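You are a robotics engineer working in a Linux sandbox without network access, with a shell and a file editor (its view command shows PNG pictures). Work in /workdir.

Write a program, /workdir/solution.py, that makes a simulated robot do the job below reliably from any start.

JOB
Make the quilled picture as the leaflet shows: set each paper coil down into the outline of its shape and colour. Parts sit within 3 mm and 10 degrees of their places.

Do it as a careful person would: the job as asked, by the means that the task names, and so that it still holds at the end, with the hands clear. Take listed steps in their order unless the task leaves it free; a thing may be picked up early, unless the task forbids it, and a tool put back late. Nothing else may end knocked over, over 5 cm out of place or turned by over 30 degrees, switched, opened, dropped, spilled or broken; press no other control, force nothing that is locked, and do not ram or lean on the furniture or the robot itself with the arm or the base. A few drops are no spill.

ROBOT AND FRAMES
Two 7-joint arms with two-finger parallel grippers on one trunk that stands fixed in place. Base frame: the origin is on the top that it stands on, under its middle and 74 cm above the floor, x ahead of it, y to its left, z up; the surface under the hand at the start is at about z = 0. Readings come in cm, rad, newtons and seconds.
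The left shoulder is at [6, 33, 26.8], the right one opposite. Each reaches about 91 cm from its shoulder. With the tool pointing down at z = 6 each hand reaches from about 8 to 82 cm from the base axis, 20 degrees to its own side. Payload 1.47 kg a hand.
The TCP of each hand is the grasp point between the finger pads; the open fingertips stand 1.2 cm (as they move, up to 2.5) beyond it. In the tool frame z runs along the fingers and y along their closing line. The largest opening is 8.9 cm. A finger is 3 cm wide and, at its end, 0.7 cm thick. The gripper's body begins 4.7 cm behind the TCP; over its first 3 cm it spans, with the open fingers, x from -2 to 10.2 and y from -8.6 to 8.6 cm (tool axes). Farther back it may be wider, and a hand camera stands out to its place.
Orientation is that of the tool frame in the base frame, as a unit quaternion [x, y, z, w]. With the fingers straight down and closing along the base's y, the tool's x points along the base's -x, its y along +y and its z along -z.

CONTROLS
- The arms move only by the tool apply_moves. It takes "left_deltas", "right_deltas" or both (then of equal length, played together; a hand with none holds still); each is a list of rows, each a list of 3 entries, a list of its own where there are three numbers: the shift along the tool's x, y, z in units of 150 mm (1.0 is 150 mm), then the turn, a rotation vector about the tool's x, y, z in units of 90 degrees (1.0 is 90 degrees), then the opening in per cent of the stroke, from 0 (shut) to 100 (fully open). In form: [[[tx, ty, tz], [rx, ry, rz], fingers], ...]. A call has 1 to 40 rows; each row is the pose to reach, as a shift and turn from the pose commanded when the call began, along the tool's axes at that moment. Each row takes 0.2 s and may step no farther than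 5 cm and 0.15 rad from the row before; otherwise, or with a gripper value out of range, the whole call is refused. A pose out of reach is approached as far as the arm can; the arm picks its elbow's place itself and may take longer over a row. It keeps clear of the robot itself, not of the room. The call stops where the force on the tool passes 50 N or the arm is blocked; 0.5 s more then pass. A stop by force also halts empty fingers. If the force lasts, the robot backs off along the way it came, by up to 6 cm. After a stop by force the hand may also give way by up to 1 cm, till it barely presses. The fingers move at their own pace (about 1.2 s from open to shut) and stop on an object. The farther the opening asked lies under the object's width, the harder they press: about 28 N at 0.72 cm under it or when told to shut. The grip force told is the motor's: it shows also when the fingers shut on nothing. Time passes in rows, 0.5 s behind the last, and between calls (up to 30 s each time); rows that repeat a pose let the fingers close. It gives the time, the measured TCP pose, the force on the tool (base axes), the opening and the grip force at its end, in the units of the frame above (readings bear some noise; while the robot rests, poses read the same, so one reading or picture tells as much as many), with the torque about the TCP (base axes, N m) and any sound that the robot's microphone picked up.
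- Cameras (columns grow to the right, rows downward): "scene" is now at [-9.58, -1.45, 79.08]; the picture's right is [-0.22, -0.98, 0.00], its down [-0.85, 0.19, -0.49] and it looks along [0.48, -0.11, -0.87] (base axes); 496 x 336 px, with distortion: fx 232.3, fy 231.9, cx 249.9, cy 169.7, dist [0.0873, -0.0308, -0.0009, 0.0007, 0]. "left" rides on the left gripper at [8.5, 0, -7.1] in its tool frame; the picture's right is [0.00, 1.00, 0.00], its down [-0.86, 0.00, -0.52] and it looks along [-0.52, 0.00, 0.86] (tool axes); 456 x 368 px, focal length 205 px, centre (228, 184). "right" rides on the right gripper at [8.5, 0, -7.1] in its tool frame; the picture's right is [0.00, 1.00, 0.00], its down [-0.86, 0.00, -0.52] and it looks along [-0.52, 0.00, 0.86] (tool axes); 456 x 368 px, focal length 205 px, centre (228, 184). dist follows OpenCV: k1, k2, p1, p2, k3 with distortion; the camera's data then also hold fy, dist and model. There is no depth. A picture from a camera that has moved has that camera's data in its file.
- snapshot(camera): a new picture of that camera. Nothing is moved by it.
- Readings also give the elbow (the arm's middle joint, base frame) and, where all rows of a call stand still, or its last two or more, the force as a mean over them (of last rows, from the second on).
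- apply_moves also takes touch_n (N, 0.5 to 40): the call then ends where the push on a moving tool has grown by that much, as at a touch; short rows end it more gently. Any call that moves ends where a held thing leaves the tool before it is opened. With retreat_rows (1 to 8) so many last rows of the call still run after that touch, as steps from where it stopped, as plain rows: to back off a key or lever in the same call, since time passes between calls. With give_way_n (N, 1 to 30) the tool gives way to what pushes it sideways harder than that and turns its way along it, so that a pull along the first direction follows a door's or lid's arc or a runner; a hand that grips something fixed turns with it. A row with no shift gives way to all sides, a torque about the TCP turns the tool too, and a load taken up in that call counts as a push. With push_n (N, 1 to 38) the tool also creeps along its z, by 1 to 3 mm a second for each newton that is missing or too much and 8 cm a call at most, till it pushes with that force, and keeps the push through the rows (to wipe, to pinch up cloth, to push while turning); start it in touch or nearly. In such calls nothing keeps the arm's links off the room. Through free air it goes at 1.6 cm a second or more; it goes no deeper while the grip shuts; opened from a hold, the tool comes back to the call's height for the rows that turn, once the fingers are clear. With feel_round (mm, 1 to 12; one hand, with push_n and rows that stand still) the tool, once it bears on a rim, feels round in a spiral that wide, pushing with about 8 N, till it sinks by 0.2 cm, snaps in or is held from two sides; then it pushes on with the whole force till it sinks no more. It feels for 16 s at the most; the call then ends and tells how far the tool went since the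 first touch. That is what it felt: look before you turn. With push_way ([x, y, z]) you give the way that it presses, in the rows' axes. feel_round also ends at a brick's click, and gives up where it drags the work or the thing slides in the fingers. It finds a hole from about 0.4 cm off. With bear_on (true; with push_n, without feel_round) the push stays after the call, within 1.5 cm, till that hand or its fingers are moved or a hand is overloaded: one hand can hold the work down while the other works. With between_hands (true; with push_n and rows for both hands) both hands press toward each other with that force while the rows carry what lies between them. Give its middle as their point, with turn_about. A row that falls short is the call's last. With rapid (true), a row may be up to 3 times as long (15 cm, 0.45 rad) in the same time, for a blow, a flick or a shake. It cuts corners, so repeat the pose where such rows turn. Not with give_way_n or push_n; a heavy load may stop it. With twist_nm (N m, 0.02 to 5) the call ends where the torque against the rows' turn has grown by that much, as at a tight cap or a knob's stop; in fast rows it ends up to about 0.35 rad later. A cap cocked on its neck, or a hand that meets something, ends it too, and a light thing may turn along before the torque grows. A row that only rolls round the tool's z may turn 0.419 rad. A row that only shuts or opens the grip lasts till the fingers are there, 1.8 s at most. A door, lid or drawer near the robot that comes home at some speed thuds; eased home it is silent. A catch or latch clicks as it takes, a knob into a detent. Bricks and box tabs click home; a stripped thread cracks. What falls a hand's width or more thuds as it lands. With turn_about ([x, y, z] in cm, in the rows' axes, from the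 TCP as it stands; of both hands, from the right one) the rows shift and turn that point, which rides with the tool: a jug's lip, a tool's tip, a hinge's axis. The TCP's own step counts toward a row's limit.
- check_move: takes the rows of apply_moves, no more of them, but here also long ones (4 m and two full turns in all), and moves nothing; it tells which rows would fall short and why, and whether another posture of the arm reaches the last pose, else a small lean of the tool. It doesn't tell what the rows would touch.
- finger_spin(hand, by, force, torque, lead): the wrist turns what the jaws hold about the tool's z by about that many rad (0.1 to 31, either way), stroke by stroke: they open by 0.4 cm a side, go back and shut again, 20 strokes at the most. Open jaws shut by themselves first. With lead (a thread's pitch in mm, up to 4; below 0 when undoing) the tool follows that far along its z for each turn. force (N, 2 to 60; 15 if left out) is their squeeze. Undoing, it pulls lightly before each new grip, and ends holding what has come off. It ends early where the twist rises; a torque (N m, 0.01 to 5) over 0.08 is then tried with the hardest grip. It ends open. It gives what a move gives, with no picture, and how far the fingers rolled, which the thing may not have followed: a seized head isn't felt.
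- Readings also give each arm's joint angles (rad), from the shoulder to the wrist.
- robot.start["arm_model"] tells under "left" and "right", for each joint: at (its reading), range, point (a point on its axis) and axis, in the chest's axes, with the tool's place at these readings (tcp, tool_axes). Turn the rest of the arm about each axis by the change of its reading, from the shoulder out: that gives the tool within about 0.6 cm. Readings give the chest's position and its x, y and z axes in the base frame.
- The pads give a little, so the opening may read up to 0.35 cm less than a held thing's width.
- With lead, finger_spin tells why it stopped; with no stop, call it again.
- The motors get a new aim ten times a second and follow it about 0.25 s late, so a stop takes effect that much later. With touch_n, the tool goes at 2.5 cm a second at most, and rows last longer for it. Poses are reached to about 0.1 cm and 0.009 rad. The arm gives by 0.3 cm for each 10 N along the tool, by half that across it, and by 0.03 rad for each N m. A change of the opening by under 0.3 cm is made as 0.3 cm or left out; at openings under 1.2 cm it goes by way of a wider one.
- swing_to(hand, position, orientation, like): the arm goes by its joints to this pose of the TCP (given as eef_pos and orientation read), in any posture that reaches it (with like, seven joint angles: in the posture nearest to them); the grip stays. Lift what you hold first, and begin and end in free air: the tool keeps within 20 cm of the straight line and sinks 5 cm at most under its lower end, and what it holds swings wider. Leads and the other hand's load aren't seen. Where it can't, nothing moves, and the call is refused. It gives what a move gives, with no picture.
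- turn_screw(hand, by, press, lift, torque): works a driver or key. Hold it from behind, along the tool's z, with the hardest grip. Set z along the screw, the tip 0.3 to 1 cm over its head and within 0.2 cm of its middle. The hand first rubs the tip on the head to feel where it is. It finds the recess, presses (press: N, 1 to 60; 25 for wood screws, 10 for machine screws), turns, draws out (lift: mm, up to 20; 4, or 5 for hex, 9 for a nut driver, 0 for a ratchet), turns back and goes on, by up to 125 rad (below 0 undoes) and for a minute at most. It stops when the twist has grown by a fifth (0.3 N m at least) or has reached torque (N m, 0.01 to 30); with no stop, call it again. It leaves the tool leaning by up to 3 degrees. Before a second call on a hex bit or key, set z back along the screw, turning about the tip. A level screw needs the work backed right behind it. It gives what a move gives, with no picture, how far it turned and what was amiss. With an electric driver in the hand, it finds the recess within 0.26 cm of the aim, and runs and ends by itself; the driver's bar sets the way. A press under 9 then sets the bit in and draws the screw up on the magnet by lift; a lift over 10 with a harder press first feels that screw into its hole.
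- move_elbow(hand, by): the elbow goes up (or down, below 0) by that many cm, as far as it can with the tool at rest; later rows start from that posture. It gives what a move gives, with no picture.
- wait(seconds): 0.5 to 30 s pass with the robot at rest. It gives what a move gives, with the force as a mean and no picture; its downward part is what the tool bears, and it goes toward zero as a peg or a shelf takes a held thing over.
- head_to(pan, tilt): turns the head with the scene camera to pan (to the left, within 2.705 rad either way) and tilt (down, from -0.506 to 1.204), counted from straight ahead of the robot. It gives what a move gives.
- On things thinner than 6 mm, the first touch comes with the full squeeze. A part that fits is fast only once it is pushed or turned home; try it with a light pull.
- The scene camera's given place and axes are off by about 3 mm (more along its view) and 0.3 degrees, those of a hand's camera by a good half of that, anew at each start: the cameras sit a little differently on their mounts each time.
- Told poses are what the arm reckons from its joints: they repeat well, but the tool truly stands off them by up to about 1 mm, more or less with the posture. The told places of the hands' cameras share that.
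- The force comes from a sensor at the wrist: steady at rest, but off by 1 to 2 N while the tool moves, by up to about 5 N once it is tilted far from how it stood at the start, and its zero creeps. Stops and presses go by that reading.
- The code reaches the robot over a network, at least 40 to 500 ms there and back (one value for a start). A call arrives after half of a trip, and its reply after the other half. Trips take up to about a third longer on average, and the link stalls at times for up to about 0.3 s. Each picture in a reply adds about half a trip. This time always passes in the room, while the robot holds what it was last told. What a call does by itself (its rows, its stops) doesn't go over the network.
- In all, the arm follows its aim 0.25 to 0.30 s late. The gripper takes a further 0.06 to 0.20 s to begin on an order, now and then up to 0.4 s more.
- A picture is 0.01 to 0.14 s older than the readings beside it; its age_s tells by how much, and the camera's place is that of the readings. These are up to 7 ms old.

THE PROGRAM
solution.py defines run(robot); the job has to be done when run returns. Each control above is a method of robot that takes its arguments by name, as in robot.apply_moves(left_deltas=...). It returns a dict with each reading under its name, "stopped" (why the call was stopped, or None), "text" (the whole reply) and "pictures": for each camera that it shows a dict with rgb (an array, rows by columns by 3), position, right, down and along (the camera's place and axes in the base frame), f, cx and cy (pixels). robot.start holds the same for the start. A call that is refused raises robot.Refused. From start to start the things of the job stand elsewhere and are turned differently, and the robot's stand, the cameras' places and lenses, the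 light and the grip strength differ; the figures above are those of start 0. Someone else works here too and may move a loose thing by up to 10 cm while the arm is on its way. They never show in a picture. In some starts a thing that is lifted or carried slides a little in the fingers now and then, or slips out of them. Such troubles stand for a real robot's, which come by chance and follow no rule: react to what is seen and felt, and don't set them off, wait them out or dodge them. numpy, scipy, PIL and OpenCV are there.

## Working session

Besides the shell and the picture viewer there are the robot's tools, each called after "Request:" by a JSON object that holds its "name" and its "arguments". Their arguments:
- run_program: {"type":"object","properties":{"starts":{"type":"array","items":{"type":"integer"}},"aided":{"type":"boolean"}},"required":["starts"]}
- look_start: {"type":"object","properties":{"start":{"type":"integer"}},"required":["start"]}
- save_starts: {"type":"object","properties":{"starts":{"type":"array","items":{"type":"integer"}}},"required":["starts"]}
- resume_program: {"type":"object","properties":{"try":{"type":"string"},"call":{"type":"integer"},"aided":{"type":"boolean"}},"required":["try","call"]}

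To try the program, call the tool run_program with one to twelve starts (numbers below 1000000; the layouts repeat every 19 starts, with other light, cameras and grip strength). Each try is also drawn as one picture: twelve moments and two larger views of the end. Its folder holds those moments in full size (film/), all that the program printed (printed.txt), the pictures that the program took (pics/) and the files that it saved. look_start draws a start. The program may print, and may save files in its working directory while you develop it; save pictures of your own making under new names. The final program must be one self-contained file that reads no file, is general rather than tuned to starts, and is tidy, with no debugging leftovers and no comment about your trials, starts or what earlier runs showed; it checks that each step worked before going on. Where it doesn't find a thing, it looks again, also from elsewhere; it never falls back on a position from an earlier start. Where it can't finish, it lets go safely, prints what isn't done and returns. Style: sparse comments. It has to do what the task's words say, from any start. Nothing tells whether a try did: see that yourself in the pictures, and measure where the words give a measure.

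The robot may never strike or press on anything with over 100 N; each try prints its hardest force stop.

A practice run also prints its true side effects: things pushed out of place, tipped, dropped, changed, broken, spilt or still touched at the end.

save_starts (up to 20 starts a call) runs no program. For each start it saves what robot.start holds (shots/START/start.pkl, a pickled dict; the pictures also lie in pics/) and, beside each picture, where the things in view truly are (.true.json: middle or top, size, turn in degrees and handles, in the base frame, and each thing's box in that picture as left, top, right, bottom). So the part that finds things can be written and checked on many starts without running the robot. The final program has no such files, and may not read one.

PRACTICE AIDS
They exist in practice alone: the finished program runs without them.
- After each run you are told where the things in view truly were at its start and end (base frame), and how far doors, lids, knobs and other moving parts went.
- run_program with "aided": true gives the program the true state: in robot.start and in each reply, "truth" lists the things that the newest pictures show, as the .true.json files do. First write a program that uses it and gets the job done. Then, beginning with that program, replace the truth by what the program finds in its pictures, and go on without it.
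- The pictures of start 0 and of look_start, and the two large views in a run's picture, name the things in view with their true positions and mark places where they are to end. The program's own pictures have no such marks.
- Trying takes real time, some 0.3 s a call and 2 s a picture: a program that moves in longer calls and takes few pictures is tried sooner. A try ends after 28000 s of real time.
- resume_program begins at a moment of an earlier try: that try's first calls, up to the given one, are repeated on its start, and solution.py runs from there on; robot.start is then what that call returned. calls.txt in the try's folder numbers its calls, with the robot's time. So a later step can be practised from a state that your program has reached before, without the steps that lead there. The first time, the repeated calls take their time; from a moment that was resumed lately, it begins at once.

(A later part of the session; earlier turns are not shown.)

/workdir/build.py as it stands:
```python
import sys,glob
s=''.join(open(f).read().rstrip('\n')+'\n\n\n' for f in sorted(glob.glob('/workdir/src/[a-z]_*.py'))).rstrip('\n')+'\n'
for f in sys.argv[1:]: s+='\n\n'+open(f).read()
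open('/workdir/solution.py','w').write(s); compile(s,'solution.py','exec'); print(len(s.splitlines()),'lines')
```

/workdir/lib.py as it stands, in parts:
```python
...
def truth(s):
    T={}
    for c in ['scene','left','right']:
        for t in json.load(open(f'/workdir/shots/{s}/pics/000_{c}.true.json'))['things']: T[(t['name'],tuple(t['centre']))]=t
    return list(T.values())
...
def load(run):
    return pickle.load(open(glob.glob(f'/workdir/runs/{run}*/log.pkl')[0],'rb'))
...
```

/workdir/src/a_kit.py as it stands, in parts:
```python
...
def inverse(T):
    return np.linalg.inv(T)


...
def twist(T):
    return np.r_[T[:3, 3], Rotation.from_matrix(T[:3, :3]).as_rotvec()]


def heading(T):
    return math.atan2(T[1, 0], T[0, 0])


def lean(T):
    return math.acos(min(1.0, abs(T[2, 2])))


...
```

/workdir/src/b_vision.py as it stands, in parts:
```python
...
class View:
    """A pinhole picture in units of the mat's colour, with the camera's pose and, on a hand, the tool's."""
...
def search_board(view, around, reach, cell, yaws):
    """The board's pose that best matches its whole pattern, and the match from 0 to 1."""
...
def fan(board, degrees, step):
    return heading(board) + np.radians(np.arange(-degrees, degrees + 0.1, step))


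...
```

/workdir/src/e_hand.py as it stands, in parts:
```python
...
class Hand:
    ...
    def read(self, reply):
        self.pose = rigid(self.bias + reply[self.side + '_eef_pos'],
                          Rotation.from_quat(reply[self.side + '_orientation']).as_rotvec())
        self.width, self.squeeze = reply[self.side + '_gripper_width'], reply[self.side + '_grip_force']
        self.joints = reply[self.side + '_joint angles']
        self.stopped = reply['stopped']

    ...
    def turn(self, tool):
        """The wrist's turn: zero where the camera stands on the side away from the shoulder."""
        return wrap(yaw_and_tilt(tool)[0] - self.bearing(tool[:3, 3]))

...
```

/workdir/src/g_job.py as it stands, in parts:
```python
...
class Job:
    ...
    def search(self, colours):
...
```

```bash
cd /workdir && cat > dev_tail.py <<'EOF'
import time,re,traceback
def _trace(cls,name,fmt):
    f=getattr(cls,name)
    def g(self,*a,**k):
        t0=time.process_time(); r=f(self,*a,**k); m=fmt(self,r,*a,**k); dt=time.process_time()-t0
        if m: _say(f'{name} {m}')
        return r
    setattr(cls,name,g)
_LINES=[]
def _say(m,loud=False):
    s=f'[{len(ROBOT.log)-1} {ROBOT.t:.0f}s] {m}'; _LINES.append(s)
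    if loud: print(s)
def _coils(T): return ' '.join(f'{c.colour[:2]}({c.pose[0,3]:.0f},{c.pose[1,3]:.0f})'+('L' if lean(c.pose)>.5 else '') for c in T.coils)
def _prep(j,r):
    T=j.table; s=f'board {T.board[:2,3]} {math.degrees(heading(T.board)):.1f} tray {T.tray[:2,3]} {math.degrees(heading(T.tray)):.1f} coils {len(T.coils)} '+_coils(T)
    ROBOT.cal={h.side:(h.white,h.correction) for h in j.hands}; ROBOT.cal['table']=(T.board,T.tray); pickle.dump(ROBOT.cal,open('cal.pkl','wb'))
    return s+''.join(f'\n    {h.side} {twist(h.correction)*10} {h.white}' for h in j.hands)
_trace(Job,'prepare',_prep)
_trace(Job,'grip',lambda j,r,g:f"{r} {g.hand.side} {g.coil.colour} at {g.coil.pose[:3,3]} tilt {math.degrees(lean(g.coil.pose)):.0f} sc {g.coil.score:.2f} cost {g.cost:.1f} lean {math.degrees(lean(g.tool)):.0f} turn {math.degrees(g.hand.turn(g.tool)):.0f} w {g.width:.2f}/{g.hand.width:.2f} F {g.hand.squeeze}"+(f" exact {g.hand.hold.exact} d {twist(inverse(g.hold)@g.hand.hold.pose)*10}" if r else ' FAILED'))
_trace(Job,'set_down',lambda j,r,h:f"{h.side} {h.pose[:3,3]} lean {math.degrees(lean(h.pose)):.0f}")
_trace(Job,'search',lambda j,r,c:f"SEARCH {c} -> {_coils(j.table)}")
_trace(Job,'examine',lambda j,r,c,p:f"EXAMINE {c} {p}")
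_trace(Table,'locate',lambda t,r,v,c,p:f"{c} "+(f"{r.pose[:3,3]} tilt {math.degrees(lean(r.pose)):.0f} yaw {math.degrees(heading(r.pose)):.0f} agree {r.score:.2f}" if r else 'NONE'))
_trace(Table,'missing',lambda t,r,v:f"{r or 'none'} filled {len(t.filled)}")
_trace(Job,'still_holds',lambda j,r,h:'' if r else f"LOST {h.pose[:3,3]}")
_trace(Job,'insert',lambda j,r,h,g:f"{r} {h.hold.colour} dz {h.pose[2,3]-g[2,3]:.2f} at {g[:2,3]}"+('' if r else ' MISS'))
_trace(Job,'seated',lambda j,r,h,t:'' if r else 'NOT SEATED')
_trace(Job,'choose',lambda j,r,c,b:'' if r else 'NO GRASP '+' '.join(f'{x.colour} {x.pose[:3,3]}' for x in c))
_trace(Hand,'could_travel',lambda h,r,*a:'' if r else 'no '+ROBOT.log[-1][2]['text'][:200].replace('\n',' '))
_trace(Hand,'travel',lambda h,r,e:'' if r else f"SHORT {h.side} {e[:3,3]} {h.pose[:3,3]} {ROBOT.log[-1][2]['text'][:200]!r}")
_disp=displacement
def displacement(a,b,c,T):
    s,m=_disp(a,b,c,T)
    if np.abs(s).max()>0.07 or m<0.5: _say(f'displacement {c} {s} {m:.2f}'+(' SLID' if np.abs(s).max()>0.07 or m<.25 else ''))
    return s,m
_run=run
def run(robot):
    global ROBOT
    ROBOT=Logged(robot); t0=time.process_time()
    try: _run(ROBOT)
    except Exception: traceback.print_exc(); print(traceback.format_exc())
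    finally:
        ROBOT.save()
        for i,(n,kw,r) in enumerate(ROBOT.log):
            if n=='swing_to': _LINES.append(f'[{i}] swing {kw["hand"]} like {np.round(kw["like"],2)} -> {r[kw["hand"]+"_joint angles"]} from {ROBOT.log[i-1][2].get(kw["hand"]+"_joint angles")}')
            m=re.search(r'[^.\n]*hardest press[^\n]*',r.get('text',''))
            if m and i: _LINES.append(f'[{i}] PRESS {m.group(0)[:160]}')
        open('trace.txt','w').write('\n'.join(_LINES)+'\n')
        keys=('FAILED','SEARCH','EXAMINE','LOST','MISS','NOT SEATED','NO GRASP','SHORT','SLID','set_down','] swing','PRESS')
        print({k:n for k in keys if (n:=sum(k in l for l in _LINES))},f'sim {ROBOT.t:.0f}s cpu {time.process_time()-t0:.0f}s calls {len(ROBOT.log)}')
EOF
cat > devlog.py <<'EOF'
import pickle
np.set_printoptions(precision=2,suppress=True,linewidth=200)
class Logged:
    def __init__(s,robot): s._r=robot; s.start=robot.start; s.Refused=robot.Refused; s.log=[('start',{},robot.start)]; s.t=0
    def __getattr__(s,n):
        def f(**kw):
            try: r=getattr(s._r,n)(**kw)
            except s.Refused as e:
                _say(f'REFUSED {n} {e}',True); raise
            s.log.append((n,kw,r)); s.t=r.get('time',s.t)
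            if r.get('stopped') and 'as was asked' not in str(r['stopped']): _say(f"STOP {n} {r['stopped']}",True)
            return r
        return f
    def save(s): pickle.dump(s.log,open('log.pkl','wb'))
EOF
cat t12.py; cat lib.py; grep -o "hardest press[^\n]*" -r runs/008_start3/printed.txt | head -3; ls runs | tail -20; ls runs/008_start3
```

```text
from lib import *
import time
S=pickle.load(open('scene19.pkl','rb'))
class R: pass
for s in map(int,sys.argv[1:]) if sys.argv[1:] else range(19):
    st=pickle.load(open(f'shots/{s}/start.pkl','rb')); b,w,tr=S[s]; tb=truth(s)[0]; b=flat(tb['centre'][0],tb['centre'][1],0,math.radians(tb['yaw']))
    T=Table(b,tr); T.coils=[Coil(*true_pose(t)) for t in truth(s)[1:]]
    r=R(); r.start=st; H=[Hand(r,x,T) for x in ('left','right')]; t0=time.time(); out=[]
    for step in LEAFLET_STEPS:
        while (cs:=[c for c in T.coils if c.colour in step]):
            P=Planner(T); g,direct=P.grasp(cs,H)
            if g is None: out.append('NONE '+str([(c.colour,c.pose[:2,3]) for c in cs])); [T.coils.remove(c) for c in cs]; break
            T.coils.remove(g.coil)
            for h in H: h.parked=h is not g.hand
            note=f"{g.coil.colour}:{g.hand.side[0]} c{g.cost:.1f} w{g.width:.1f}+{g.opening-g.width:.1f} x{g.hold[0,3]:.1f} lean{math.degrees(lean(g.tool)):.0f} turn{math.degrees(g.hand.turn(g.tool)):.0f}"
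            if not direct:
                g.hand.pose=g.tool; g.hand.width=g.width; g.hand.hold=Hold(g.coil.colour,g.hold,False,None); t1=time.time()
                tool=Planner(T).spot(g.hand,H); c=Coil(g.coil.colour,standing(tool@g.hold)); g.hand.hold=None; g.hand.pose=tool
                g,direct=Planner(T).grasp([c],H)
                out.append('RELAY '+note+f' to {tool[:2,3].round()} lean{math.degrees(lean(tool)):.0f} {direct} {time.time()-t1:.1f}s'); P=Planner(T)
            t=P.target(g.hand,g.coil.colour,g.hold,g.width,g.tool); T.filled.add(t.outline); g.hand.pose=raised(b@t.rest@inverse(g.hold),3)
            if g.cost>6 or t.cost>8: out.append(note+f' t{t.cost:.1f}')
    print(s,round(time.time()-t0,1),' | '.join(out))
import pickle, json, glob, sys, os
for _f in sorted(glob.glob('/workdir/src/[a-z]_*.py')): exec(compile(open(_f).read(),_f,'exec'))
np.set_printoptions(precision=3,suppress=True,linewidth=160)
def save(n,im): cv2.imwrite('/workdir/v/'+n+'.png',np.clip(im,0,255).astype(np.uint8)[...,::-1])
def crop(view,centre,half=45,k=4,gain=170):
    c=np.round(centre).astype(int); im=cv2.copyMakeBorder(view.image,200,200,200,200,0)[c[1]-half+200:c[1]+half+200,c[0]-half+200:c[0]+half+200]
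    im=np.ascontiguousarray(np.clip(cv2.resize(np.clip(im,0,9)**0.75,None,fx=k,fy=k,interpolation=cv2.INTER_CUBIC)*gain,0,255).astype(np.uint8))
    def dots(px,col):
        for p in px: cv2.circle(im,tuple(np.round((p-c+half+0.5)*k-0.5).astype(int)),1,col,-1)
    return im,dots
def grid(ims,n):
    ims=list(ims)
    while len(ims)%n: ims.append(ims[0]*0)
    return np.vstack([np.hstack(ims[i:i+n]) for i in range(0,len(ims),n)])
def truth(s):
    T={}
    for c in ['scene','left','right']:
        for t in json.load(open(f'/workdir/shots/{s}/pics/000_{c}.true.json'))['things']: T[(t['name'],tuple(t['centre']))]=t
    return list(T.values())
def true_pose(t):
    c=t['name'].split()[0]; K=KINDS[c]
    return c,flat(*t['centre'],math.radians(t['yaw']))@rigid(((K.length-K.width)/2 if K.form in ('petal','wing') else 0,0,0))
def load(run):
    return pickle.load(open(glob.glob(f'/workdir/runs/{run}*/log.pkl')[0],'rb'))
def shots(L,side=None):
    w={'left':8.87,'right':8.87}
    for i,(n,kw,r) in enumerate(L):
        for s in w: w[s]=r.get(s+'_gripper_width',w[s])
        if n=='snapshot' and kw['camera']!='scene' and side in (None,kw['camera']): yield i,kw['camera'],r['pictures'][kw['camera']],w[kw['camera']]
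002_start0
003_start0
004_start0
005_start18
006_start2
007_start3
008_start3
008_start4
009_start3
cal.pkl
calls.txt
film
film.png
log.pkl
pics
printed.txt
solution.py
```

```bash
cd /workdir && cat > t27.py <<'EOF'
from lib import *
import time
for s in range(19):
    st=pickle.load(open(f'shots/{s}/start.pkl','rb')); picture=st['pictures']['scene']; t0=time.time()
    view = View(picture, np.median(picture['rgb']))
    board, m0 = search_board(view, (33, 0), 28, 0.35, np.radians(np.arange(0, 360, 5)))
    board, match = search_board(view, board[:2, 3], 1.5, 0.2, fan(board, 4, 1))
    tb=truth(s)[0]
    print(s,round(m0,2),round(match,2),board[:2,3]-tb['centre'][:2],round(math.degrees(heading(board))-tb['yaw'],1),round(time.time()-t0,1))
EOF
python3 t27.py; grep -i "press" runs/008_start3/printed.txt | head; python3 - <<'EOF'
import pickle,re
L=pickle.load(open('/workdir/runs/008_start4/log.pkl','rb'))
print(L[-1][2]['text'][:1200])
print([ (i,re.search(r'.{80}hardest.{120}',r['text'],re.S).group(0)) for i,(n,k,r) in enumerate(L) if 'hardest' in r.get('text','')][:3])
EOF
```

```text
0 0.86 0.89 [-0.1  -0.55] -0.0 0.6
1 0.91 0.89 [0.4  0.35] -1.0 0.6
2 0.9 0.89 [-0.1    0.153] -0.0 0.6
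3 0.88 0.87 [-0.25 -0.6 ] -0.0 0.6
4 0.87 0.88 [-0.25  -0.097] -0.0 0.6
5 0.9 0.89 [0.25 0.25] -0.0 0.6
6 0.88 0.85 [-0.45 -0.65] -0.0 0.6
7 0.88 0.86 [ 0.3 -0.5] -0.0 0.6
8 0.91 0.89 [-0.45 -0.4 ] -0.0 0.6
9 0.86 0.87 [-0.1  0.4] 1.0 0.6
10 0.88 0.86 [-0.   0.5] -0.0 0.6
11 0.9 0.9 [-1.  -0.4] -0.0 0.6
12 0.88 0.89 [-0.416  0.041] -0.0 0.6
13 0.9 0.88 [0.075 0.176] 1.0 0.6
14 0.9 0.88 [-0.2  -0.05] -0.0 0.6
15 0.89 0.87 [0.45 0.15] -0.0 0.6
16 0.91 0.9 [0.9  0.85] -0.0 0.6
17 0.9 0.89 [-0.347  0.3  ] -0.0 0.6
18 0.87 0.86 [-0.6   0.35] -0.0 0.6
time: 1052.7
left_eef_pos: [30.71, 51.16, 20.08]
left_orientation: [0.705, 0.709, 0.001, -0.003]
left_ft_force: [-0.8, 0.0, -0.1]
left_moment: [0.0, -0.11, 0.02]
left_gripper_width: 2.32
left_grip_force: 0.0
left_joint angles: [-0.606, -0.543, -0.023, 2.621, -0.019, 1.063, 0.96]
left_elbow: [-2.8, 27.0, 54.6]
right_eef_pos: [27.03, -13.98, 16.42]
right_orientation: [0.962, -0.272, -0.002, -0.001]
right_ft_force: [0.4, 1.1, -0.2]
right_moment: [-0.18, 0.06, 0.0]
right_gripper_width: 2.75
right_grip_force: 0.1
right_joint angles: [-2.135, 0.609, 2.871, 2.758, -0.182, 0.983, 1.436]
right_elbow: [0.39, -44.4, 53.71]
right hand out of reach, approached as far as the arm can: row 1
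chest position: [-0.01, -0.0, 26.8]
chest axes: [[1.0, 0.0, 0.0], [0.0, 1.0, 0.0], [0.0, 0.0, 1.0]]
head pan, tilt: [0.073, 1.143]
hardest press of base, trunk or arm so far: 146 N
stops so far: 16, the hardest at 72 NTraceback (most recent call last):
  File "<stdin>", line 4, in <module>
AttributeError: 'NoneType' object has no attribute 'group'
```

```bash
cd /workdir && python3 - <<'EOF'
s=open('dev_tail.py').read()
s=s.replace("""            m=re.search(r'[^.\\n]*hardest press[^\\n]*',r.get('text',''))
            if m and i: _LINES.append(f'[{i}] PRESS {m.group(0)[:160]}')
""","""            m=re.search(r'hardest press[^\\n]*',r.get('text',''))
            if m and m.group(0)!=press: press=m.group(0); _LINES.append(f'[{i}] PRESS {press[:160]}')
""").replace("        ROBOT.save()\n","        ROBOT.save(); press=''\n")
open('dev_tail.py','w').write(s)
EOF
python3 build.py devlog.py dev_tail.py; df -h /workdir | tail -1; du -sh runs
```

```text
1699 lines
/dev/vda        252G  2.0G   80G   3% /
502M	runs
```

Request:
{"name": "run_program", "arguments": {"starts": [1,4,16,6], "aided": true}}

```text
start 1: the program ran to its end; ended at 163 s after 109 calls; force stops 0; side effects: none; picture: runs/010_start1/film.png
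truly, at the start (base frame, cm): framed quilling board middle [35.4, 7.0, 1.6], turned -90.0 degrees; brown round coil middle [39.0, 40.9, 1.3], turned -94.0 degrees; orange petal coil middle [31.7, -26.8, 1.3], turned 113.0 degrees; yellow petal coil middle [49.4, 20.1, 1.3], turned 114.0 degrees; orange petal coil middle [45.8, 33.6, 1.3], turned 107.0 degrees; yellow petal coil middle [32.1, 26.6, 1.3], turned -96.0 degrees; orange petal coil middle [38.5, -19.7, 1.3], turned 89.0 degrees; yellow petal coil middle [38.5, -26.9, 1.3], turned -82.0 degrees; orange petal coil middle [45.4, -12.6, 1.3], turned 68.0 degrees; yellow petal coil middle [31.8, -12.4, 1.3], turned -88.0 degrees; green leaf coil middle [38.9, 26.5, 1.3], turned 78.0 degrees; green leaf coil middle [25.4, 33.8, 1.3], turned -71.0 degrees; purple oval coil middle [45.3, -19.8, 1.3], turned 68.0 degrees; blue wing coil middle [13.4, -23.6, 0.8], turned 24.0 degrees; blue wing coil middle [37.2, -14.4, 1.3], turned -60.0 degrees; pink wing coil middle [39.0, 33.7, 1.3], turned -104.0 degrees
truly, at the end (base frame, cm): framed quilling board middle [35.4, 7.0, 1.6], turned -90.0 degrees; brown round coil middle [37.5, 11.8, 2.9], turned 175.0 degrees; orange petal coil middle [33.7, 10.3, 2.9], turned -158.0 degrees; yellow petal coil middle [49.4, 20.1, 1.3], turned 114.0 degrees; orange petal coil middle [41.2, 13.3, 2.9], turned 22.0 degrees; yellow petal coil middle [32.1, 26.6, 1.3], turned -96.0 degrees; orange petal coil middle [38.9, 8.2, 2.9], turned -68.0 degrees; yellow petal coil middle [38.5, -26.9, 1.3], turned -82.0 degrees; orange petal coil middle [36.0, 15.5, 2.9], turned 112.0 degrees; yellow petal coil middle [41.1, 10.3, 2.9], turned -22.0 degrees; green leaf coil middle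 [38.9, 26.5, 1.3], turned 78.0 degrees; green leaf coil middle [25.4, 33.8, 1.3], turned -71.0 degrees; purple oval coil middle [45.3, -19.8, 1.3], turned 68.0 degrees; blue wing coil middle [13.4, -23.6, 0.8], turned 24.0 degrees; blue wing coil middle [37.2, -14.4, 1.3], turned -60.0 degrees; pink wing coil middle [39.0, 33.7, 1.3], turned -104.0 degrees
time.process_time(); r=f(self,*a,**k); m=fmt(self,r,*a,**k); dt=time.process_time()-t0
                              ~^^^^^^^^^^^^^
  File "solution.py", line 1402, in examine
    coil = self.table.locate(self.look_round(self.hand_for(point), point, 9.5), colour, point)
                             ~~~~~~~~~~~~~~~^^^^^^^^^^^^^^^^^^^^^^^^^^^^^^^^^^
  File "solution.py", line 1396, in look_round
    views.append(self.look(hand))
                 ~~~~~~~~~^^^^^^
  File "solution.py", line 1387, in look
    self.table.update(view, [carry(view.tool, hand.hold.solid)] if hand.hold else [])
    ~~~~~~~~~~~~~~~~~^^^^^^^^^^^^^^^^^^^^^^^^^^^^^^^^^^^^^^^^^^^^^^^^^^^^^^^^^^^^^^^^
  File "solution.py", line 800, in update
    better = distance / score ** 2 < 1.3 * coil.distance / coil.score ** 2
                                     ~~~~~~~~~~~~~~~~~~~~^~~~~~~~~~~~~~~~~
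ZeroDivisionError: float division by zero
Traceback (most recent call last):
  File "solution.py", line 1689, in run
    try: _run(ROBOT)
         ~~~~^^^^^^^
  File "solution.py", line 1625, in run
    job.make_picture()
    ~~~~~~~~~~~~~~~~^^
  File "solution.py", line 1602, in make_picture
    self.do_step(step)
    ~~~~~~~~~~~~^^^^^^
  File "solution.py", line 1585, in do_step
    hand = colours and self.pick(colours)
                       ~~~~~~~~~^^^^^^^^^
  File "solution.py", line 1453, in pick
    self.examine(doubtful[0].colour, doubtful[0].pose[:3, 3])
    ~~~~~~~~~~~~^^^^^^^^^^^^^^^^^^^^^^^^^^^^^^^^^^^^^^^^^^^^^
  File "solution.py", line 1654, in g
    t0=time.process_time(); r=f(self,*a,**k); m=fmt(self,r,*a,**k); dt=time.process_time()-t0
                              ~^^^^^^^^^^^^^
  File "solution.py", line 1402, in examine
    coil = self.table.locate(self.look_round(self.hand_for(point), point, 9.5), colour, point)
                             ~~~~~~~~~~~~~~~^^^^^^^^^^^^^^^^^^^^^^^^^^^^^^^^^^
  File "solution.py", line 1396, in look_round
    views.append(self.look(hand))
                 ~~~~~~~~~^^^^^^
  File "solution.py", line 1387, in look
    self.table.update(view, [carry(view.tool, hand.hold.solid)] if hand.hold else [])
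    ~~~~~~~~~~~~~~~~~^^^^^^^^^^^^^^^^^^^^^^^^^^^^^^^^^^^^^^^^^^^^^^^^^^^^^^^^^^^^^^^^
  File "solution.py", line 800, in update
    better = distance / score ** 2 < 1.3 * coil.distance / coil.score ** 2
                                     ~~~~~~~~~~~~~~~~~~~~^~~~~~~~~~~~~~~~~
ZeroDivisionError: float division by zero

{'] swing': 4} sim 163s cpu 7s calls 110

start 4: the program ran to its end; ended at 272 s after 159 calls; force stops 0; side effects: none; picture: runs/010_start4/film.png
truly, at the start (base frame, cm): framed quilling board middle [29.9, 5.7, 1.6], turned -91.0 degrees; brown round coil middle [33.9, 39.5, 1.3], turned -94.0 degrees; orange petal coil middle [25.9, -28.2, 1.3], turned 113.0 degrees; yellow petal coil middle [38.8, 24.3, 1.3], turned -116.0 degrees; orange petal coil middle [40.6, 32.2, 1.3], turned 106.0 degrees; yellow petal coil middle [28.0, 26.7, 1.3], turned 43.0 degrees; orange petal coil middle [32.9, -21.1, 1.3], turned 89.0 degrees; yellow petal coil middle [32.7, -28.3, 1.3], turned -82.0 degrees; orange petal coil middle [26.7, -15.5, 1.3], turned 125.0 degrees; yellow petal coil middle [43.8, 6.3, 1.3], turned 101.0 degrees; green leaf coil middle [43.8, 13.8, 1.3], turned 102.0 degrees; green leaf coil middle [20.2, 32.5, 1.3], turned -72.0 degrees; purple oval coil middle [39.7, -21.2, 1.3], turned 67.0 degrees; blue wing coil middle [18.0, -26.3, 1.3], turned 66.0 degrees; blue wing coil middle [33.4, -15.6, 1.3], turned -62.0 degrees; pink wing coil middle [33.8, 32.3, 1.3], turned -105.0 degrees
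truly, at the end (base frame, cm): framed quilling board middle [29.9, 5.7, 1.6], turned -91.0 degrees; brown round coil middle [32.0, 10.5, 2.9], turned -105.0 degrees; orange petal coil middle [33.5, 6.6, 2.9], turned -69.0 degrees; yellow petal coil middle [30.4, 6.8, 2.9], turned -114.0 degrees; orange petal coil middle [35.7, 11.9, 2.9], turned 22.0 degrees; yellow petal coil middle [33.6, 14.1, 2.9], turned 67.0 degrees; orange petal coil middle [30.5, 14.1, 2.9], turned 112.0 degrees; yellow petal coil middle [35.6, 8.9, 2.9], turned -23.0 degrees; orange petal coil middle [28.2, 9.0, 2.9], turned -158.0 degrees; yellow petal coil middle [43.8, 6.3, 1.3], turned 101.0 degrees; green leaf coil middle [43.8, 13.8, 1.3], turned 102.0 degrees; purple oval coil middle [39.7, -21.2, 1.3], turned 67.0 degrees; blue wing coil middle [18.0, -26.3, 1.3], turned 66.0 degrees; blue wing coil middle [33.4, -15.6, 1.3], turned -62.0 degrees; pink wing coil middle [33.8, 32.3, 1.3], turned -105.0 degrees; pink wing coil middle [26.1, -21.0, 1.3], turned 109.0 degrees
elf,*a,**k); m=fmt(self,r,*a,**k); dt=time.process_time()-t0
                              ~^^^^^^^^^^^^^
  File "solution.py", line 1402, in examine
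    coil = self.table.locate(self.look_round(self.hand_for(point), point, 9.5), colour, point)
                             ~~~~~~~~~~~~~~~^^^^^^^^^^^^^^^^^^^^^^^^^^^^^^^^^^
  File "solution.py", line 1396, in look_round
    views.append(self.look(hand))
                 ~~~~~~~~~^^^^^^
  File "solution.py", line 1387, in look
    self.table.update(view, [carry(view.tool, hand.hold.solid)] if hand.hold else [])
    ~~~~~~~~~~~~~~~~~^^^^^^^^^^^^^^^^^^^^^^^^^^^^^^^^^^^^^^^^^^^^^^^^^^^^^^^^^^^^^^^^
  File "solution.py", line 800, in update
    better = distance / score ** 2 < 1.3 * coil.distance / coil.score ** 2
                                     ~~~~~~~~~~~~~~~~~~~~^~~~~~~~~~~~~~~~~
ZeroDivisionError: float division by zero
Traceback (most recent call last):
  File "solution.py", line 1689, in run
    try: _run(ROBOT)
         ~~~~^^^^^^^
  File "solution.py", line 1625, in run
    job.make_picture()
    ~~~~~~~~~~~~~~~~^^
  File "solution.py", line 1602, in make_picture
    self.do_step(step)
    ~~~~~~~~~~~~^^^^^^
  File "solution.py", line 1585, in do_step
    hand = colours and self.pick(colours)
                       ~~~~~~~~~^^^^^^^^^
  File "solution.py", line 1453, in pick
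    self.examine(doubtful[0].colour, doubtful[0].pose[:3, 3])
    ~~~~~~~~~~~~^^^^^^^^^^^^^^^^^^^^^^^^^^^^^^^^^^^^^^^^^^^^^
  File "solution.py", line 1654, in g
    t0=time.process_time(); r=f(self,*a,**k); m=fmt(self,r,*a,**k); dt=time.process_time()-t0
                              ~^^^^^^^^^^^^^
  File "solution.py", line 1402, in examine
    coil = self.table.locate(self.look_round(self.hand_for(point), point, 9.5), colour, point)
                             ~~~~~~~~~~~~~~~^^^^^^^^^^^^^^^^^^^^^^^^^^^^^^^^^^
  File "solution.py", line 1396, in look_round
    views.append(self.look(hand))
                 ~~~~~~~~~^^^^^^
  File "solution.py", line 1387, in look
    self.table.update(view, [carry(view.tool, hand.hold.solid)] if hand.hold else [])
    ~~~~~~~~~~~~~~~~~^^^^^^^^^^^^^^^^^^^^^^^^^^^^^^^^^^^^^^^^^^^^^^^^^^^^^^^^^^^^^^^^
  File "solution.py", line 800, in update
    better = distance / score ** 2 < 1.3 * coil.distance / coil.score ** 2
                                     ~~~~~~~~~~~~~~~~~~~~^~~~~~~~~~~~~~~~~
ZeroDivisionError: float division by zero

{'MISS': 1, 'set_down': 1, '] swing': 5} sim 272s cpu 9s calls 160

start 16: the program ran to its end; ended at 112 s after 72 calls; force stops 0; side effects: none; picture: runs/010_start16/film.png
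truly, at the start (base frame, cm): framed quilling board middle [29.5, -4.0, 1.6], turned -90.0 degrees; brown round coil middle [32.9, 29.9, 1.3], turned -93.0 degrees; orange petal coil middle [26.1, -37.9, 1.3], turned 114.0 degrees; yellow petal coil middle [39.7, 15.5, 1.3], turned -70.0 degrees; orange petal coil middle [39.7, 22.7, 1.3], turned 107.0 degrees; yellow petal coil middle [26.3, 17.9, 1.3], turned -81.0 degrees; orange petal coil middle [32.9, -30.7, 1.3], turned 90.0 degrees; yellow petal coil middle [32.9, -37.9, 1.3], turned -81.0 degrees; orange petal coil middle [43.5, -5.8, 1.3], turned 93.0 degrees; yellow petal coil middle [25.7, -21.5, 1.3], turned -1.0 degrees; green leaf coil middle [31.5, 14.8, 1.3], turned 144.0 degrees; green leaf coil middle [19.3, 22.7, 1.3], turned -71.0 degrees; purple oval coil middle [39.7, -30.7, 1.3], turned 68.0 degrees; blue wing coil middle [21.8, -26.0, 1.3], turned 114.0 degrees; blue wing coil middle [32.9, -23.5, 1.3], turned 109.0 degrees; pink wing coil middle [32.9, 22.7, 1.3], turned -104.0 degrees
truly, at the end (base frame, cm): framed quilling board middle [29.5, -4.0, 1.6], turned -90.0 degrees; brown round coil middle [31.5, 0.8, 2.9], turned -103.0 degrees; orange petal coil middle [26.1, -37.9, 1.3], turned 114.0 degrees; yellow petal coil middle [39.7, 15.5, 1.3], turned -70.0 degrees; orange petal coil middle [35.2, 2.3, 2.9], turned 22.0 degrees; yellow petal coil middle [26.3, 17.9, 1.3], turned -81.0 degrees; orange petal coil middle [27.8, -0.7, 2.9], turned -157.0 degrees; yellow petal coil middle [32.9, -37.9, 1.3], turned -81.0 degrees; orange petal coil middle [43.5, -5.8, 1.3], turned 93.0 degrees; yellow petal coil middle [25.7, -21.5, 1.3], turned -1.0 degrees; green leaf coil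 middle [31.5, 14.8, 1.3], turned 144.0 degrees; green leaf coil middle [19.3, 22.7, 1.3], turned -71.0 degrees; purple oval coil middle [39.7, -30.7, 1.3], turned 68.0 degrees; blue wing coil middle [21.8, -26.0, 1.3], turned 114.0 degrees; blue wing coil middle [32.9, -23.5, 1.3], turned 109.0 degrees; pink wing coil middle [32.9, 22.7, 1.3], turned -104.0 degrees
=time.process_time(); r=f(self,*a,**k); m=fmt(self,r,*a,**k); dt=time.process_time()-t0
                              ~^^^^^^^^^^^^^
  File "solution.py", line 1402, in examine
    coil = self.table.locate(self.look_round(self.hand_for(point), point, 9.5), colour, point)
                             ~~~~~~~~~~~~~~~^^^^^^^^^^^^^^^^^^^^^^^^^^^^^^^^^^
  File "solution.py", line 1396, in look_round
    views.append(self.look(hand))
                 ~~~~~~~~~^^^^^^
  File "solution.py", line 1387, in look
    self.table.update(view, [carry(view.tool, hand.hold.solid)] if hand.hold else [])
    ~~~~~~~~~~~~~~~~~^^^^^^^^^^^^^^^^^^^^^^^^^^^^^^^^^^^^^^^^^^^^^^^^^^^^^^^^^^^^^^^^
  File "solution.py", line 800, in update
    better = distance / score ** 2 < 1.3 * coil.distance / coil.score ** 2
                                     ~~~~~~~~~~~~~~~~~~~~^~~~~~~~~~~~~~~~~
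ZeroDivisionError: float division by zero
Traceback (most recent call last):
  File "solution.py", line 1689, in run
    try: _run(ROBOT)
         ~~~~^^^^^^^
  File "solution.py", line 1625, in run
    job.make_picture()
    ~~~~~~~~~~~~~~~~^^
  File "solution.py", line 1602, in make_picture
    self.do_step(step)
    ~~~~~~~~~~~~^^^^^^
  File "solution.py", line 1585, in do_step
    hand = colours and self.pick(colours)
                       ~~~~~~~~~^^^^^^^^^
  File "solution.py", line 1453, in pick
    self.examine(doubtful[0].colour, doubtful[0].pose[:3, 3])
    ~~~~~~~~~~~~^^^^^^^^^^^^^^^^^^^^^^^^^^^^^^^^^^^^^^^^^^^^^
  File "solution.py", line 1654, in g
    t0=time.process_time(); r=f(self,*a,**k); m=fmt(self,r,*a,**k); dt=time.process_time()-t0
                              ~^^^^^^^^^^^^^
  File "solution.py", line 1402, in examine
    coil = self.table.locate(self.look_round(self.hand_for(point), point, 9.5), colour, point)
                             ~~~~~~~~~~~~~~~^^^^^^^^^^^^^^^^^^^^^^^^^^^^^^^^^^
  File "solution.py", line 1396, in look_round
    views.append(self.look(hand))
                 ~~~~~~~~~^^^^^^
  File "solution.py", line 1387, in look
    self.table.update(view, [carry(view.tool, hand.hold.solid)] if hand.hold else [])
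    ~~~~~~~~~~~~~~~~~^^^^^^^^^^^^^^^^^^^^^^^^^^^^^^^^^^^^^^^^^^^^^^^^^^^^^^^^^^^^^^^^
  File "solution.py", line 800, in update
    better = distance / score ** 2 < 1.3 * coil.distance / coil.score ** 2
                                     ~~~~~~~~~~~~~~~~~~~~^~~~~~~~~~~~~~~~~
ZeroDivisionError: float division by zero

{'] swing': 4} sim 112s cpu 7s calls 73

start 6: the program ran to its end; ended at 300 s after 153 calls; force stops 0; side effects: none; picture: runs/010_start6/film.png
truly, at the start (base frame, cm): framed quilling board middle [34.5, 1.0, 1.6], turned -90.0 degrees; brown round coil middle [37.9, 34.9, 1.3], turned -93.0 degrees; orange petal coil middle [31.1, -32.9, 1.3], turned 114.0 degrees; yellow petal coil middle [44.7, 20.5, 1.3], turned -70.0 degrees; orange petal coil middle [44.7, 27.7, 1.3], turned 107.0 degrees; yellow petal coil middle [31.1, 20.5, 1.3], turned -95.0 degrees; orange petal coil middle [37.9, -25.7, 1.3], turned 90.0 degrees; yellow petal coil middle [37.9, -32.9, 1.3], turned -81.0 degrees; orange petal coil middle [46.8, -20.6, 1.3], turned -152.0 degrees; yellow petal coil middle [31.1, -18.5, 1.3], turned -87.0 degrees; green leaf coil middle [40.2, 21.3, 1.3], turned 91.0 degrees; green leaf coil middle [24.3, 27.7, 1.3], turned -71.0 degrees; purple oval coil middle [44.7, -25.7, 1.3], turned 68.0 degrees; blue wing coil middle [8.1, -17.2, 0.8], turned -87.0 degrees; blue wing coil middle [36.5, -20.3, 1.3], turned -31.0 degrees; pink wing coil middle [37.9, 27.7, 1.3], turned -104.0 degrees
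truly, at the end (base frame, cm): framed quilling board middle [34.5, 1.0, 1.6], turned -90.0 degrees; brown round coil middle [36.5, 5.8, 2.9], turned -103.0 degrees; orange petal coil middle [32.7, 4.3, 2.9], turned -158.0 degrees; yellow petal coil middle [32.8, 7.4, 2.9], turned 157.0 degrees; orange petal coil middle [40.3, 7.3, 2.9], turned 22.0 degrees; yellow petal coil middle [34.7, 28.6, 1.3], turned -105.0 degrees; orange petal coil middle [35.0, 9.6, 2.9], turned 112.0 degrees; yellow petal coil middle [40.2, 4.3, 2.9], turned -22.0 degrees; orange petal coil middle [38.0, 2.2, 2.9], turned -68.0 degrees; yellow petal coil middle [35.0, 2.1, 2.9], turned -112.0 degrees; green leaf coil middle [40.2, 21.3, 1.3], turned 91.0 degrees; green leaf coil middle [24.3, 27.7, 1.3], turned -71.0 degrees; purple oval coil middle [44.7, -25.7, 1.3], turned 68.0 degrees; blue wing coil middle [8.1, -17.2, 0.8], turned -87.0 degrees; blue wing coil middle [36.5, -20.3, 1.3], turned -31.0 degrees; pink wing coil middle [37.9, 27.7, 1.3], turned -104.0 degrees
(self,*a,**k); m=fmt(self,r,*a,**k); dt=time.process_time()-t0
                              ~^^^^^^^^^^^^^
  File "solution.py", line 1402, in examine
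    coil = self.table.locate(self.look_round(self.hand_for(point), point, 9.5), colour, point)
                             ~~~~~~~~~~~~~~~^^^^^^^^^^^^^^^^^^^^^^^^^^^^^^^^^^
  File "solution.py", line 1396, in look_round
    views.append(self.look(hand))
                 ~~~~~~~~~^^^^^^
  File "solution.py", line 1387, in look
    self.table.update(view, [carry(view.tool, hand.hold.solid)] if hand.hold else [])
    ~~~~~~~~~~~~~~~~~^^^^^^^^^^^^^^^^^^^^^^^^^^^^^^^^^^^^^^^^^^^^^^^^^^^^^^^^^^^^^^^^
  File "solution.py", line 800, in update
    better = distance / score ** 2 < 1.3 * coil.distance / coil.score ** 2
                                     ~~~~~~~~~~~~~~~~~~~~^~~~~~~~~~~~~~~~~
ZeroDivisionError: float division by zero
Traceback (most recent call last):
  File "solution.py", line 1689, in run
    try: _run(ROBOT)
         ~~~~^^^^^^^
  File "solution.py", line 1625, in run
    job.make_picture()
    ~~~~~~~~~~~~~~~~^^
  File "solution.py", line 1602, in make_picture
    self.do_step(step)
    ~~~~~~~~~~~~^^^^^^
  File "solution.py", line 1585, in do_step
    hand = colours and self.pick(colours)
                       ~~~~~~~~~^^^^^^^^^
  File "solution.py", line 1453, in pick
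    self.examine(doubtful[0].colour, doubtful[0].pose[:3, 3])
    ~~~~~~~~~~~~^^^^^^^^^^^^^^^^^^^^^^^^^^^^^^^^^^^^^^^^^^^^^
  File "solution.py", line 1654, in g
    t0=time.process_time(); r=f(self,*a,**k); m=fmt(self,r,*a,**k); dt=time.process_time()-t0
                              ~^^^^^^^^^^^^^
  File "solution.py", line 1402, in examine
    coil = self.table.locate(self.look_round(self.hand_for(point), point, 9.5), colour, point)
                             ~~~~~~~~~~~~~~~^^^^^^^^^^^^^^^^^^^^^^^^^^^^^^^^^^
  File "solution.py", line 1396, in look_round
    views.append(self.look(hand))
                 ~~~~~~~~~^^^^^^
  File "solution.py", line 1387, in look
    self.table.update(view, [carry(view.tool, hand.hold.solid)] if hand.hold else [])
    ~~~~~~~~~~~~~~~~~^^^^^^^^^^^^^^^^^^^^^^^^^^^^^^^^^^^^^^^^^^^^^^^^^^^^^^^^^^^^^^^^
  File "solution.py", line 800, in update
    better = distance / score ** 2 < 1.3 * coil.distance / coil.score ** 2
                                     ~~~~~~~~~~~~~~~~~~~~^~~~~~~~~~~~~~~~~
ZeroDivisionError: float division by zero

{'FAILED': 1, 'MISS': 1, '] swing': 5} sim 300s cpu 9s calls 154
```

```bash
cd /workdir && for s in 1 16 4 6; do echo == $s; cut -c1-230 runs/010_start$s/trace.txt | tail -n +4 | tail -22; done
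```

```text
== 1
[36 53s] grip True left brown at [39.04 40.91  1.3 ] tilt 0 sc 0.98 cost 0.0 lean 0 turn 77 w 2.28/2.29 F 18.3 exact True d [ 0.09  0.15 -0.29  0.06  0.   -0.02]
[40 62s] insert True brown dz -0.05 at [37.41 11.85]
[48 72s] grip True left orange at [45.5  34.72  1.3 ] tilt 0 sc 0.93 cost 0.0 lean 0 turn 104 w 2.00/2.00 F 17.4 exact True d [ 0.63 -0.06 -0.24 -0.   -0.04  0.08]
[52 80s] insert True orange dz 0.01 at [42.07 13.73]
[61 91s] grip True right orange at [ 31.31 -26.02   1.3 ] tilt 0 sc 0.87 cost 0.0 lean 0 turn -81 w 2.00/2.00 F 17.3 exact True d [-0.61  0.06 -0.31 -0.   -0.01 -0.19]
[65 100s] insert True orange dz 0.01 at [32.7   9.81]
[73 109s] grip True right orange at [ 45.86 -11.71   1.3 ] tilt 0 sc 0.89 cost 0.0 lean 0 turn 39 w 2.00/2.00 F 17.2 exact True d [ 0.31  0.03  0.57  0.   -0.03  0.02]
[77 116s] insert True orange dz -0.01 at [35.55 16.36]
[85 126s] grip True right orange at [ 38.64 -18.76   1.3 ] tilt 0 sc 0.92 cost 0.0 lean 0 turn 65 w 2.00/2.00 F 18.0 exact True d [-0.37  0.12  0.19  0.    0.    0.  ]
[89 136s] insert True orange dz 0.01 at [39.35  6.99]
[97 146s] grip True right yellow at [ 31.9  -13.65   1.3 ] tilt 0 sc 0.85 cost 0.6 lean 0 turn -124 w 2.00/2.00 F 18.0 exact True d [ 0.54 -0.14  0.41  0.    0.03 -0.17]
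[101 154s] insert True yellow dz 0.03 at [42.54  9.59]
[1] swing right like [ 0.31  0.    0.    2.4   0.    0.8  -2.3 ] -> [0.367, -0.379, -0.045, 2.248, -0.019, 1.274, -2.285] from [1.363, -0.62, -0.826, 2.227, -0.45, 1.386, -2.412]
[18] swing right like [0.94 0.   0.   2.4  0.   0.8  2.3 ] -> [0.962, 0.215, -0.024, 2.086, 0.007, 0.841, 2.297] from [0.026, 0.368, 0.972, 2.072, -0.396, 0.895, 2.635]
[26] swing right like [ 0.93  0.    0.    2.4   0.    0.8  -2.22] -> [0.888, 0.218, 0.049, 2.082, -0.019, 0.843, -2.21] from [0.36, 0.257, 0.599, 2.087, -0.19, 0.845, -2.22]
[31] swing left like [-0.35  0.    0.    2.4   0.    0.8   1.43] -> [-0.346, -0.269, -0.005, 2.56, -0.003, 0.853, 1.431] from None
== 16
[35 54s] grip True left brown at [32.79 29.91  1.3 ] tilt 0 sc 0.91 cost 0.0 lean 0 turn 82 w 2.28/2.27 F 18.2 exact True d [-0.06  0.04  0.56  0.05 -0.01 -0.01]
[39 62s] insert True brown dz -0.04 at [31.46  0.92]
[47 71s] grip True left orange at [39.32 23.77  1.3 ] tilt 0 sc 0.87 cost 0.0 lean 0 turn 123 w 2.00/2.00 F 17.5 exact True d [-0.02  0.03  0.02  0.    0.   -0.09]
[51 79s] insert True orange dz 0.06 at [36.12  2.83]
[60 91s] grip True right orange at [ 32.97 -29.72   1.3 ] tilt 0 sc 0.72 cost 0.0 lean 0 turn -97 w 2.00/2.00 F 17.4 exact True d [ 0.12  0.06  0.14 -0.    0.06 -0.02]
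[64 100s] insert True orange dz 0.00 at [26.94 -1.18]
[1] swing right like [ 0.2  0.   0.   2.4  0.   0.8 -2.3] -> [0.244, -0.527, -0.035, 2.342, -0.017, 1.326, -2.281] from [1.251, -0.805, -0.749, 2.307, -0.515, 1.494, -2.423]
[15] swing right like [-0.28  0.    0.    2.4   0.    0.8   1.01] -> [-0.279, -0.552, 0.0, 2.78, -0.002, 0.915, 1.007] from None
[19] swing right like [0.89 0.   0.   2.4  0.   0.8  2.17] -> [0.866, -0.155, 0.021, 2.534, 0.007, 0.761, 2.164] from [0.058, -0.232, 0.829, 2.532, 0.25, 0.778, 2.168]
[30] swing left like [-0.08  0.    0.    2.4   0.    0.8   1.85] -> [-0.096, -0.6, 0.017, 2.81, 0.014, 0.932, 1.843] from None
== 4
[48 82s] grip True left orange at [40.29 33.19  1.3 ] tilt 0 sc 0.94 cost 0.0 lean 0 turn 106 w 2.00/2.00 F 17.3 exact True d [ 0.02  0.01  0.44  0.    0.01 -0.  ]
[52 91s] insert False orange dz 0.38 at [36.74 12.28] MISS
[57 99s] insert True orange dz 0.01 at [36.68 12.26]
[66 113s] grip True right orange at [ 25.9  -14.78   1.3 ] tilt 0 sc 0.91 cost 0.0 lean 0 turn -97 w 2.00/2.00 F 17.5 exact True d [-0.58  0.04  0.76 -0.   -0.02 -0.01]
[70 123s] insert True orange dz 0.02 at [27.15  8.4 ]
[78 134s] grip True right orange at [ 32.77 -20.19   1.3 ] tilt 0 sc 0.93 cost 0.0 lean 0 turn 63 w 2.00/2.00 F 17.4 exact True d [ 0.16 -0.03  0.39 -0.   -0.03 -0.1 ]
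[82 144s] insert True orange dz -0.02 at [30.04 14.99]
[92 158s] grip True right orange at [ 25.44 -27.33   1.3 ] tilt 0 sc 0.91 cost 4.2 lean 6 turn 96 w 1.99/2.03 F 18.1 exact False d [ 0.19  0.24  0.68 -0.05 -0.07 -0.32]
[97 170s] set_down right [ 23.07 -15.29   7.87] lean 1
[104 177s] grip True right orange at [ 23.12 -15.2    1.3 ] tilt 0 sc 0.92 cost 0.0 lean 0 turn 46 w 2.00/2.00 F 17.7 exact True d [-0.12  0.07  0.08  0.    0.    0.02]
[108 188s] insert True orange dz 0.04 at [33.73  5.57]
[116 200s] grip True right yellow at [ 32.77 -29.45   1.3 ] tilt 0 sc 0.87 cost 0.6 lean 0 turn -88 w 2.00/2.00 F 17.3 exact True d [ 1.62 -0.23  0.13 -0.   -0.02 -0.18]
[120 209s] insert True yellow dz -0.02 at [36.89  8.14]
[131 224s] grip True left yellow at [28.78 27.43  1.3 ] tilt 0 sc 0.84 cost 0.6 lean 0 turn 55 w 2.00/2.00 F 17.7 exact True d [-0.65  0.06 -0.37 -0.   -0.03 -0.08]
[135 232s] insert True yellow dz -0.02 at [34.25 15.63]
[143 242s] grip True left yellow at [38.39 23.38  1.3 ] tilt 0 sc 0.87 cost 0.6 lean 0 turn 81 w 2.00/2.00 F 17.2 exact True d [ 0.08 -0.02  0.02 -0.   -0.   -0.03]
[147 251s] insert True yellow dz -0.02 at [29.79  5.35]
[17] swing right like [1.02 0.   0.   2.4  0.   0.8  2.3 ] -> [0.969, 0.093, 0.047, 2.25, -0.003, 0.799, 2.302] from [0.073, 0.159, 0.956, 2.248, -0.176, 0.808, 2.484]
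[26] swing right like [0.63 0.   0.   2.4  0.   0.8  1.9 ] -> [0.602, -0.555, 0.028, 2.78, 0.021, 0.915, 1.887] from None
[29] swing left like [-0.38  0.    0.    2.4   0.    0.8   1.55] -> [-0.412, -0.515, 0.031, 2.754, 0.021, 0.902, 1.531] from None
[43] swing left like [0.71 0.   0.   2.4  0.   0.8  1.92] -> [0.688, -0.262, 0.024, 2.639, 0.009, 0.764, 1.915] from [0.148, -0.305, 0.574, 2.628, 0.23, 0.791, 1.923]
[158] swing left like [ 0.6   0.    0.    2.4   0.    0.8  -1.63] -> [0.527, 0.094, 0.068, 2.244, -0.005, 0.806, -1.623] from [-0.01, 0.115, 0.614, 2.248, -0.094, 0.801, -1.627]
== 6
[38 80s] insert True brown dz -0.05 at [36.56  5.94]
[46 93s] grip True left orange at [44.41 28.73  1.3 ] tilt 0 sc 0.94 cost 0.0 lean 0 turn 114 w 2.00/2.00 F 17.2 exact True d [-0.22 -0.02  0.52 -0.    0.03  0.08]
[50 104s] insert True orange dz 0.03 at [41.22  7.74]
[61 120s] grip True right orange at [ 30.62 -32.07   1.3 ] tilt 0 sc 0.91 cost 0.0 lean 0 turn -69 w 2.00/2.00 F 17.6 exact True d [-1.36 -0.01 -0.08 -0.    0.01  0.03]
[65 132s] insert True orange dz 0.00 at [31.65  3.69]
[73 145s] grip True right orange at [ 37.88 -24.79   1.3 ] tilt 0 sc 0.89 cost 0.0 lean 0 turn -105 w 2.00/2.00 F 17.8 exact True d [-0.97 -0.05  0.15 -0.    0.03  0.07]
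[77 155s] insert False orange dz 0.35 at [34.52 10.4 ] MISS
[82 164s] insert True orange dz -0.05 at [34.54 10.32]
[90 177s] grip True right orange at [ 45.81 -21.2    1.3 ] tilt 0 sc 0.88 cost 3.1 lean 0 turn 12 w 2.00/2.00 F 17.8 exact True d [-0.08 -0.04  0.24 -0.   -0.   -0.06]
[94 188s] insert True orange dz -0.04 at [38.55  0.55]
[106 206s] grip True right yellow at [ 31.1  -19.74   1.3 ] tilt 0 sc 0.84 cost 0.6 lean 0 turn 67 w 2.00/2.00 F 18.2 exact True d [-1.15  0.03  0.29 -0.   -0.01 -0.13]
[110 216s] insert True yellow dz -0.03 at [34.27  0.43]
[118 229s] grip True right yellow at [ 38.03 -34.13   1.3 ] tilt 0 sc 0.79 cost 0.6 lean 0 turn 103 w 2.00/2.00 F 17.5 exact True d [-1.12  0.07  0.46  0.    0.   -0.1 ]
[122 240s] insert True yellow dz -0.01 at [41.65  3.47]
[132 261s] grip False left yellow at [31.02 19.42  1.3 ] tilt 0 sc 0.90 cost 0.6 lean 0 turn 115 w 2.00/3.08 F 0.1 FAILED
[139 272s] grip True left yellow at [45.13 19.51  1.3 ] tilt 0 sc 0.86 cost 0.9 lean 0 turn 131 w 2.00/2.00 F 17.8 exact True d [ 0.33  0.23 -0.24 -0.   -0.01 -0.17]
[143 284s] insert True yellow dz -0.02 at [31.42  7.98]
[1] swing right like [ 0.29  0.    0.    2.4   0.    0.8  -2.3 ] -> [0.356, -0.403, -0.054, 2.302, -0.024, 1.246, -2.278] from [1.34, -0.658, -0.826, 2.278, -0.476, 1.37, -2.409]
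[18] swing right like [0.87 0.   0.   2.4  0.   0.8  2.3 ] -> [0.833, 0.058, 0.04, 2.293, -0.009, 0.791, 2.309] from [-0.33, 0.168, 1.216, 2.286, -0.22, 0.812, 2.52]
[29] swing left like [-0.17  0.    0.    2.4   0.    0.8   1.65] -> [-0.183, -0.435, 0.01, 2.7, 0.005, 0.88, 1.644] from None
[99] swing right like [ 0.8   0.    0.    2.4   0.    0.8  -1.04] -> [0.759, 0.129, 0.04, 2.199, -0.007, 0.817, -1.037] from [-0.003, 0.19, 0.822, 2.194, -0.18, 0.826, -1.037]
[148] swing left like [0.78 0.   0.   2.4  0.   0.8  0.24] -> [0.75, -0.215, 0.026, 2.594, 0.009, 0.764, 0.237] from [0.194, -0.262, 0.588, 2.594, 0.208, 0.775, 0.241]
```

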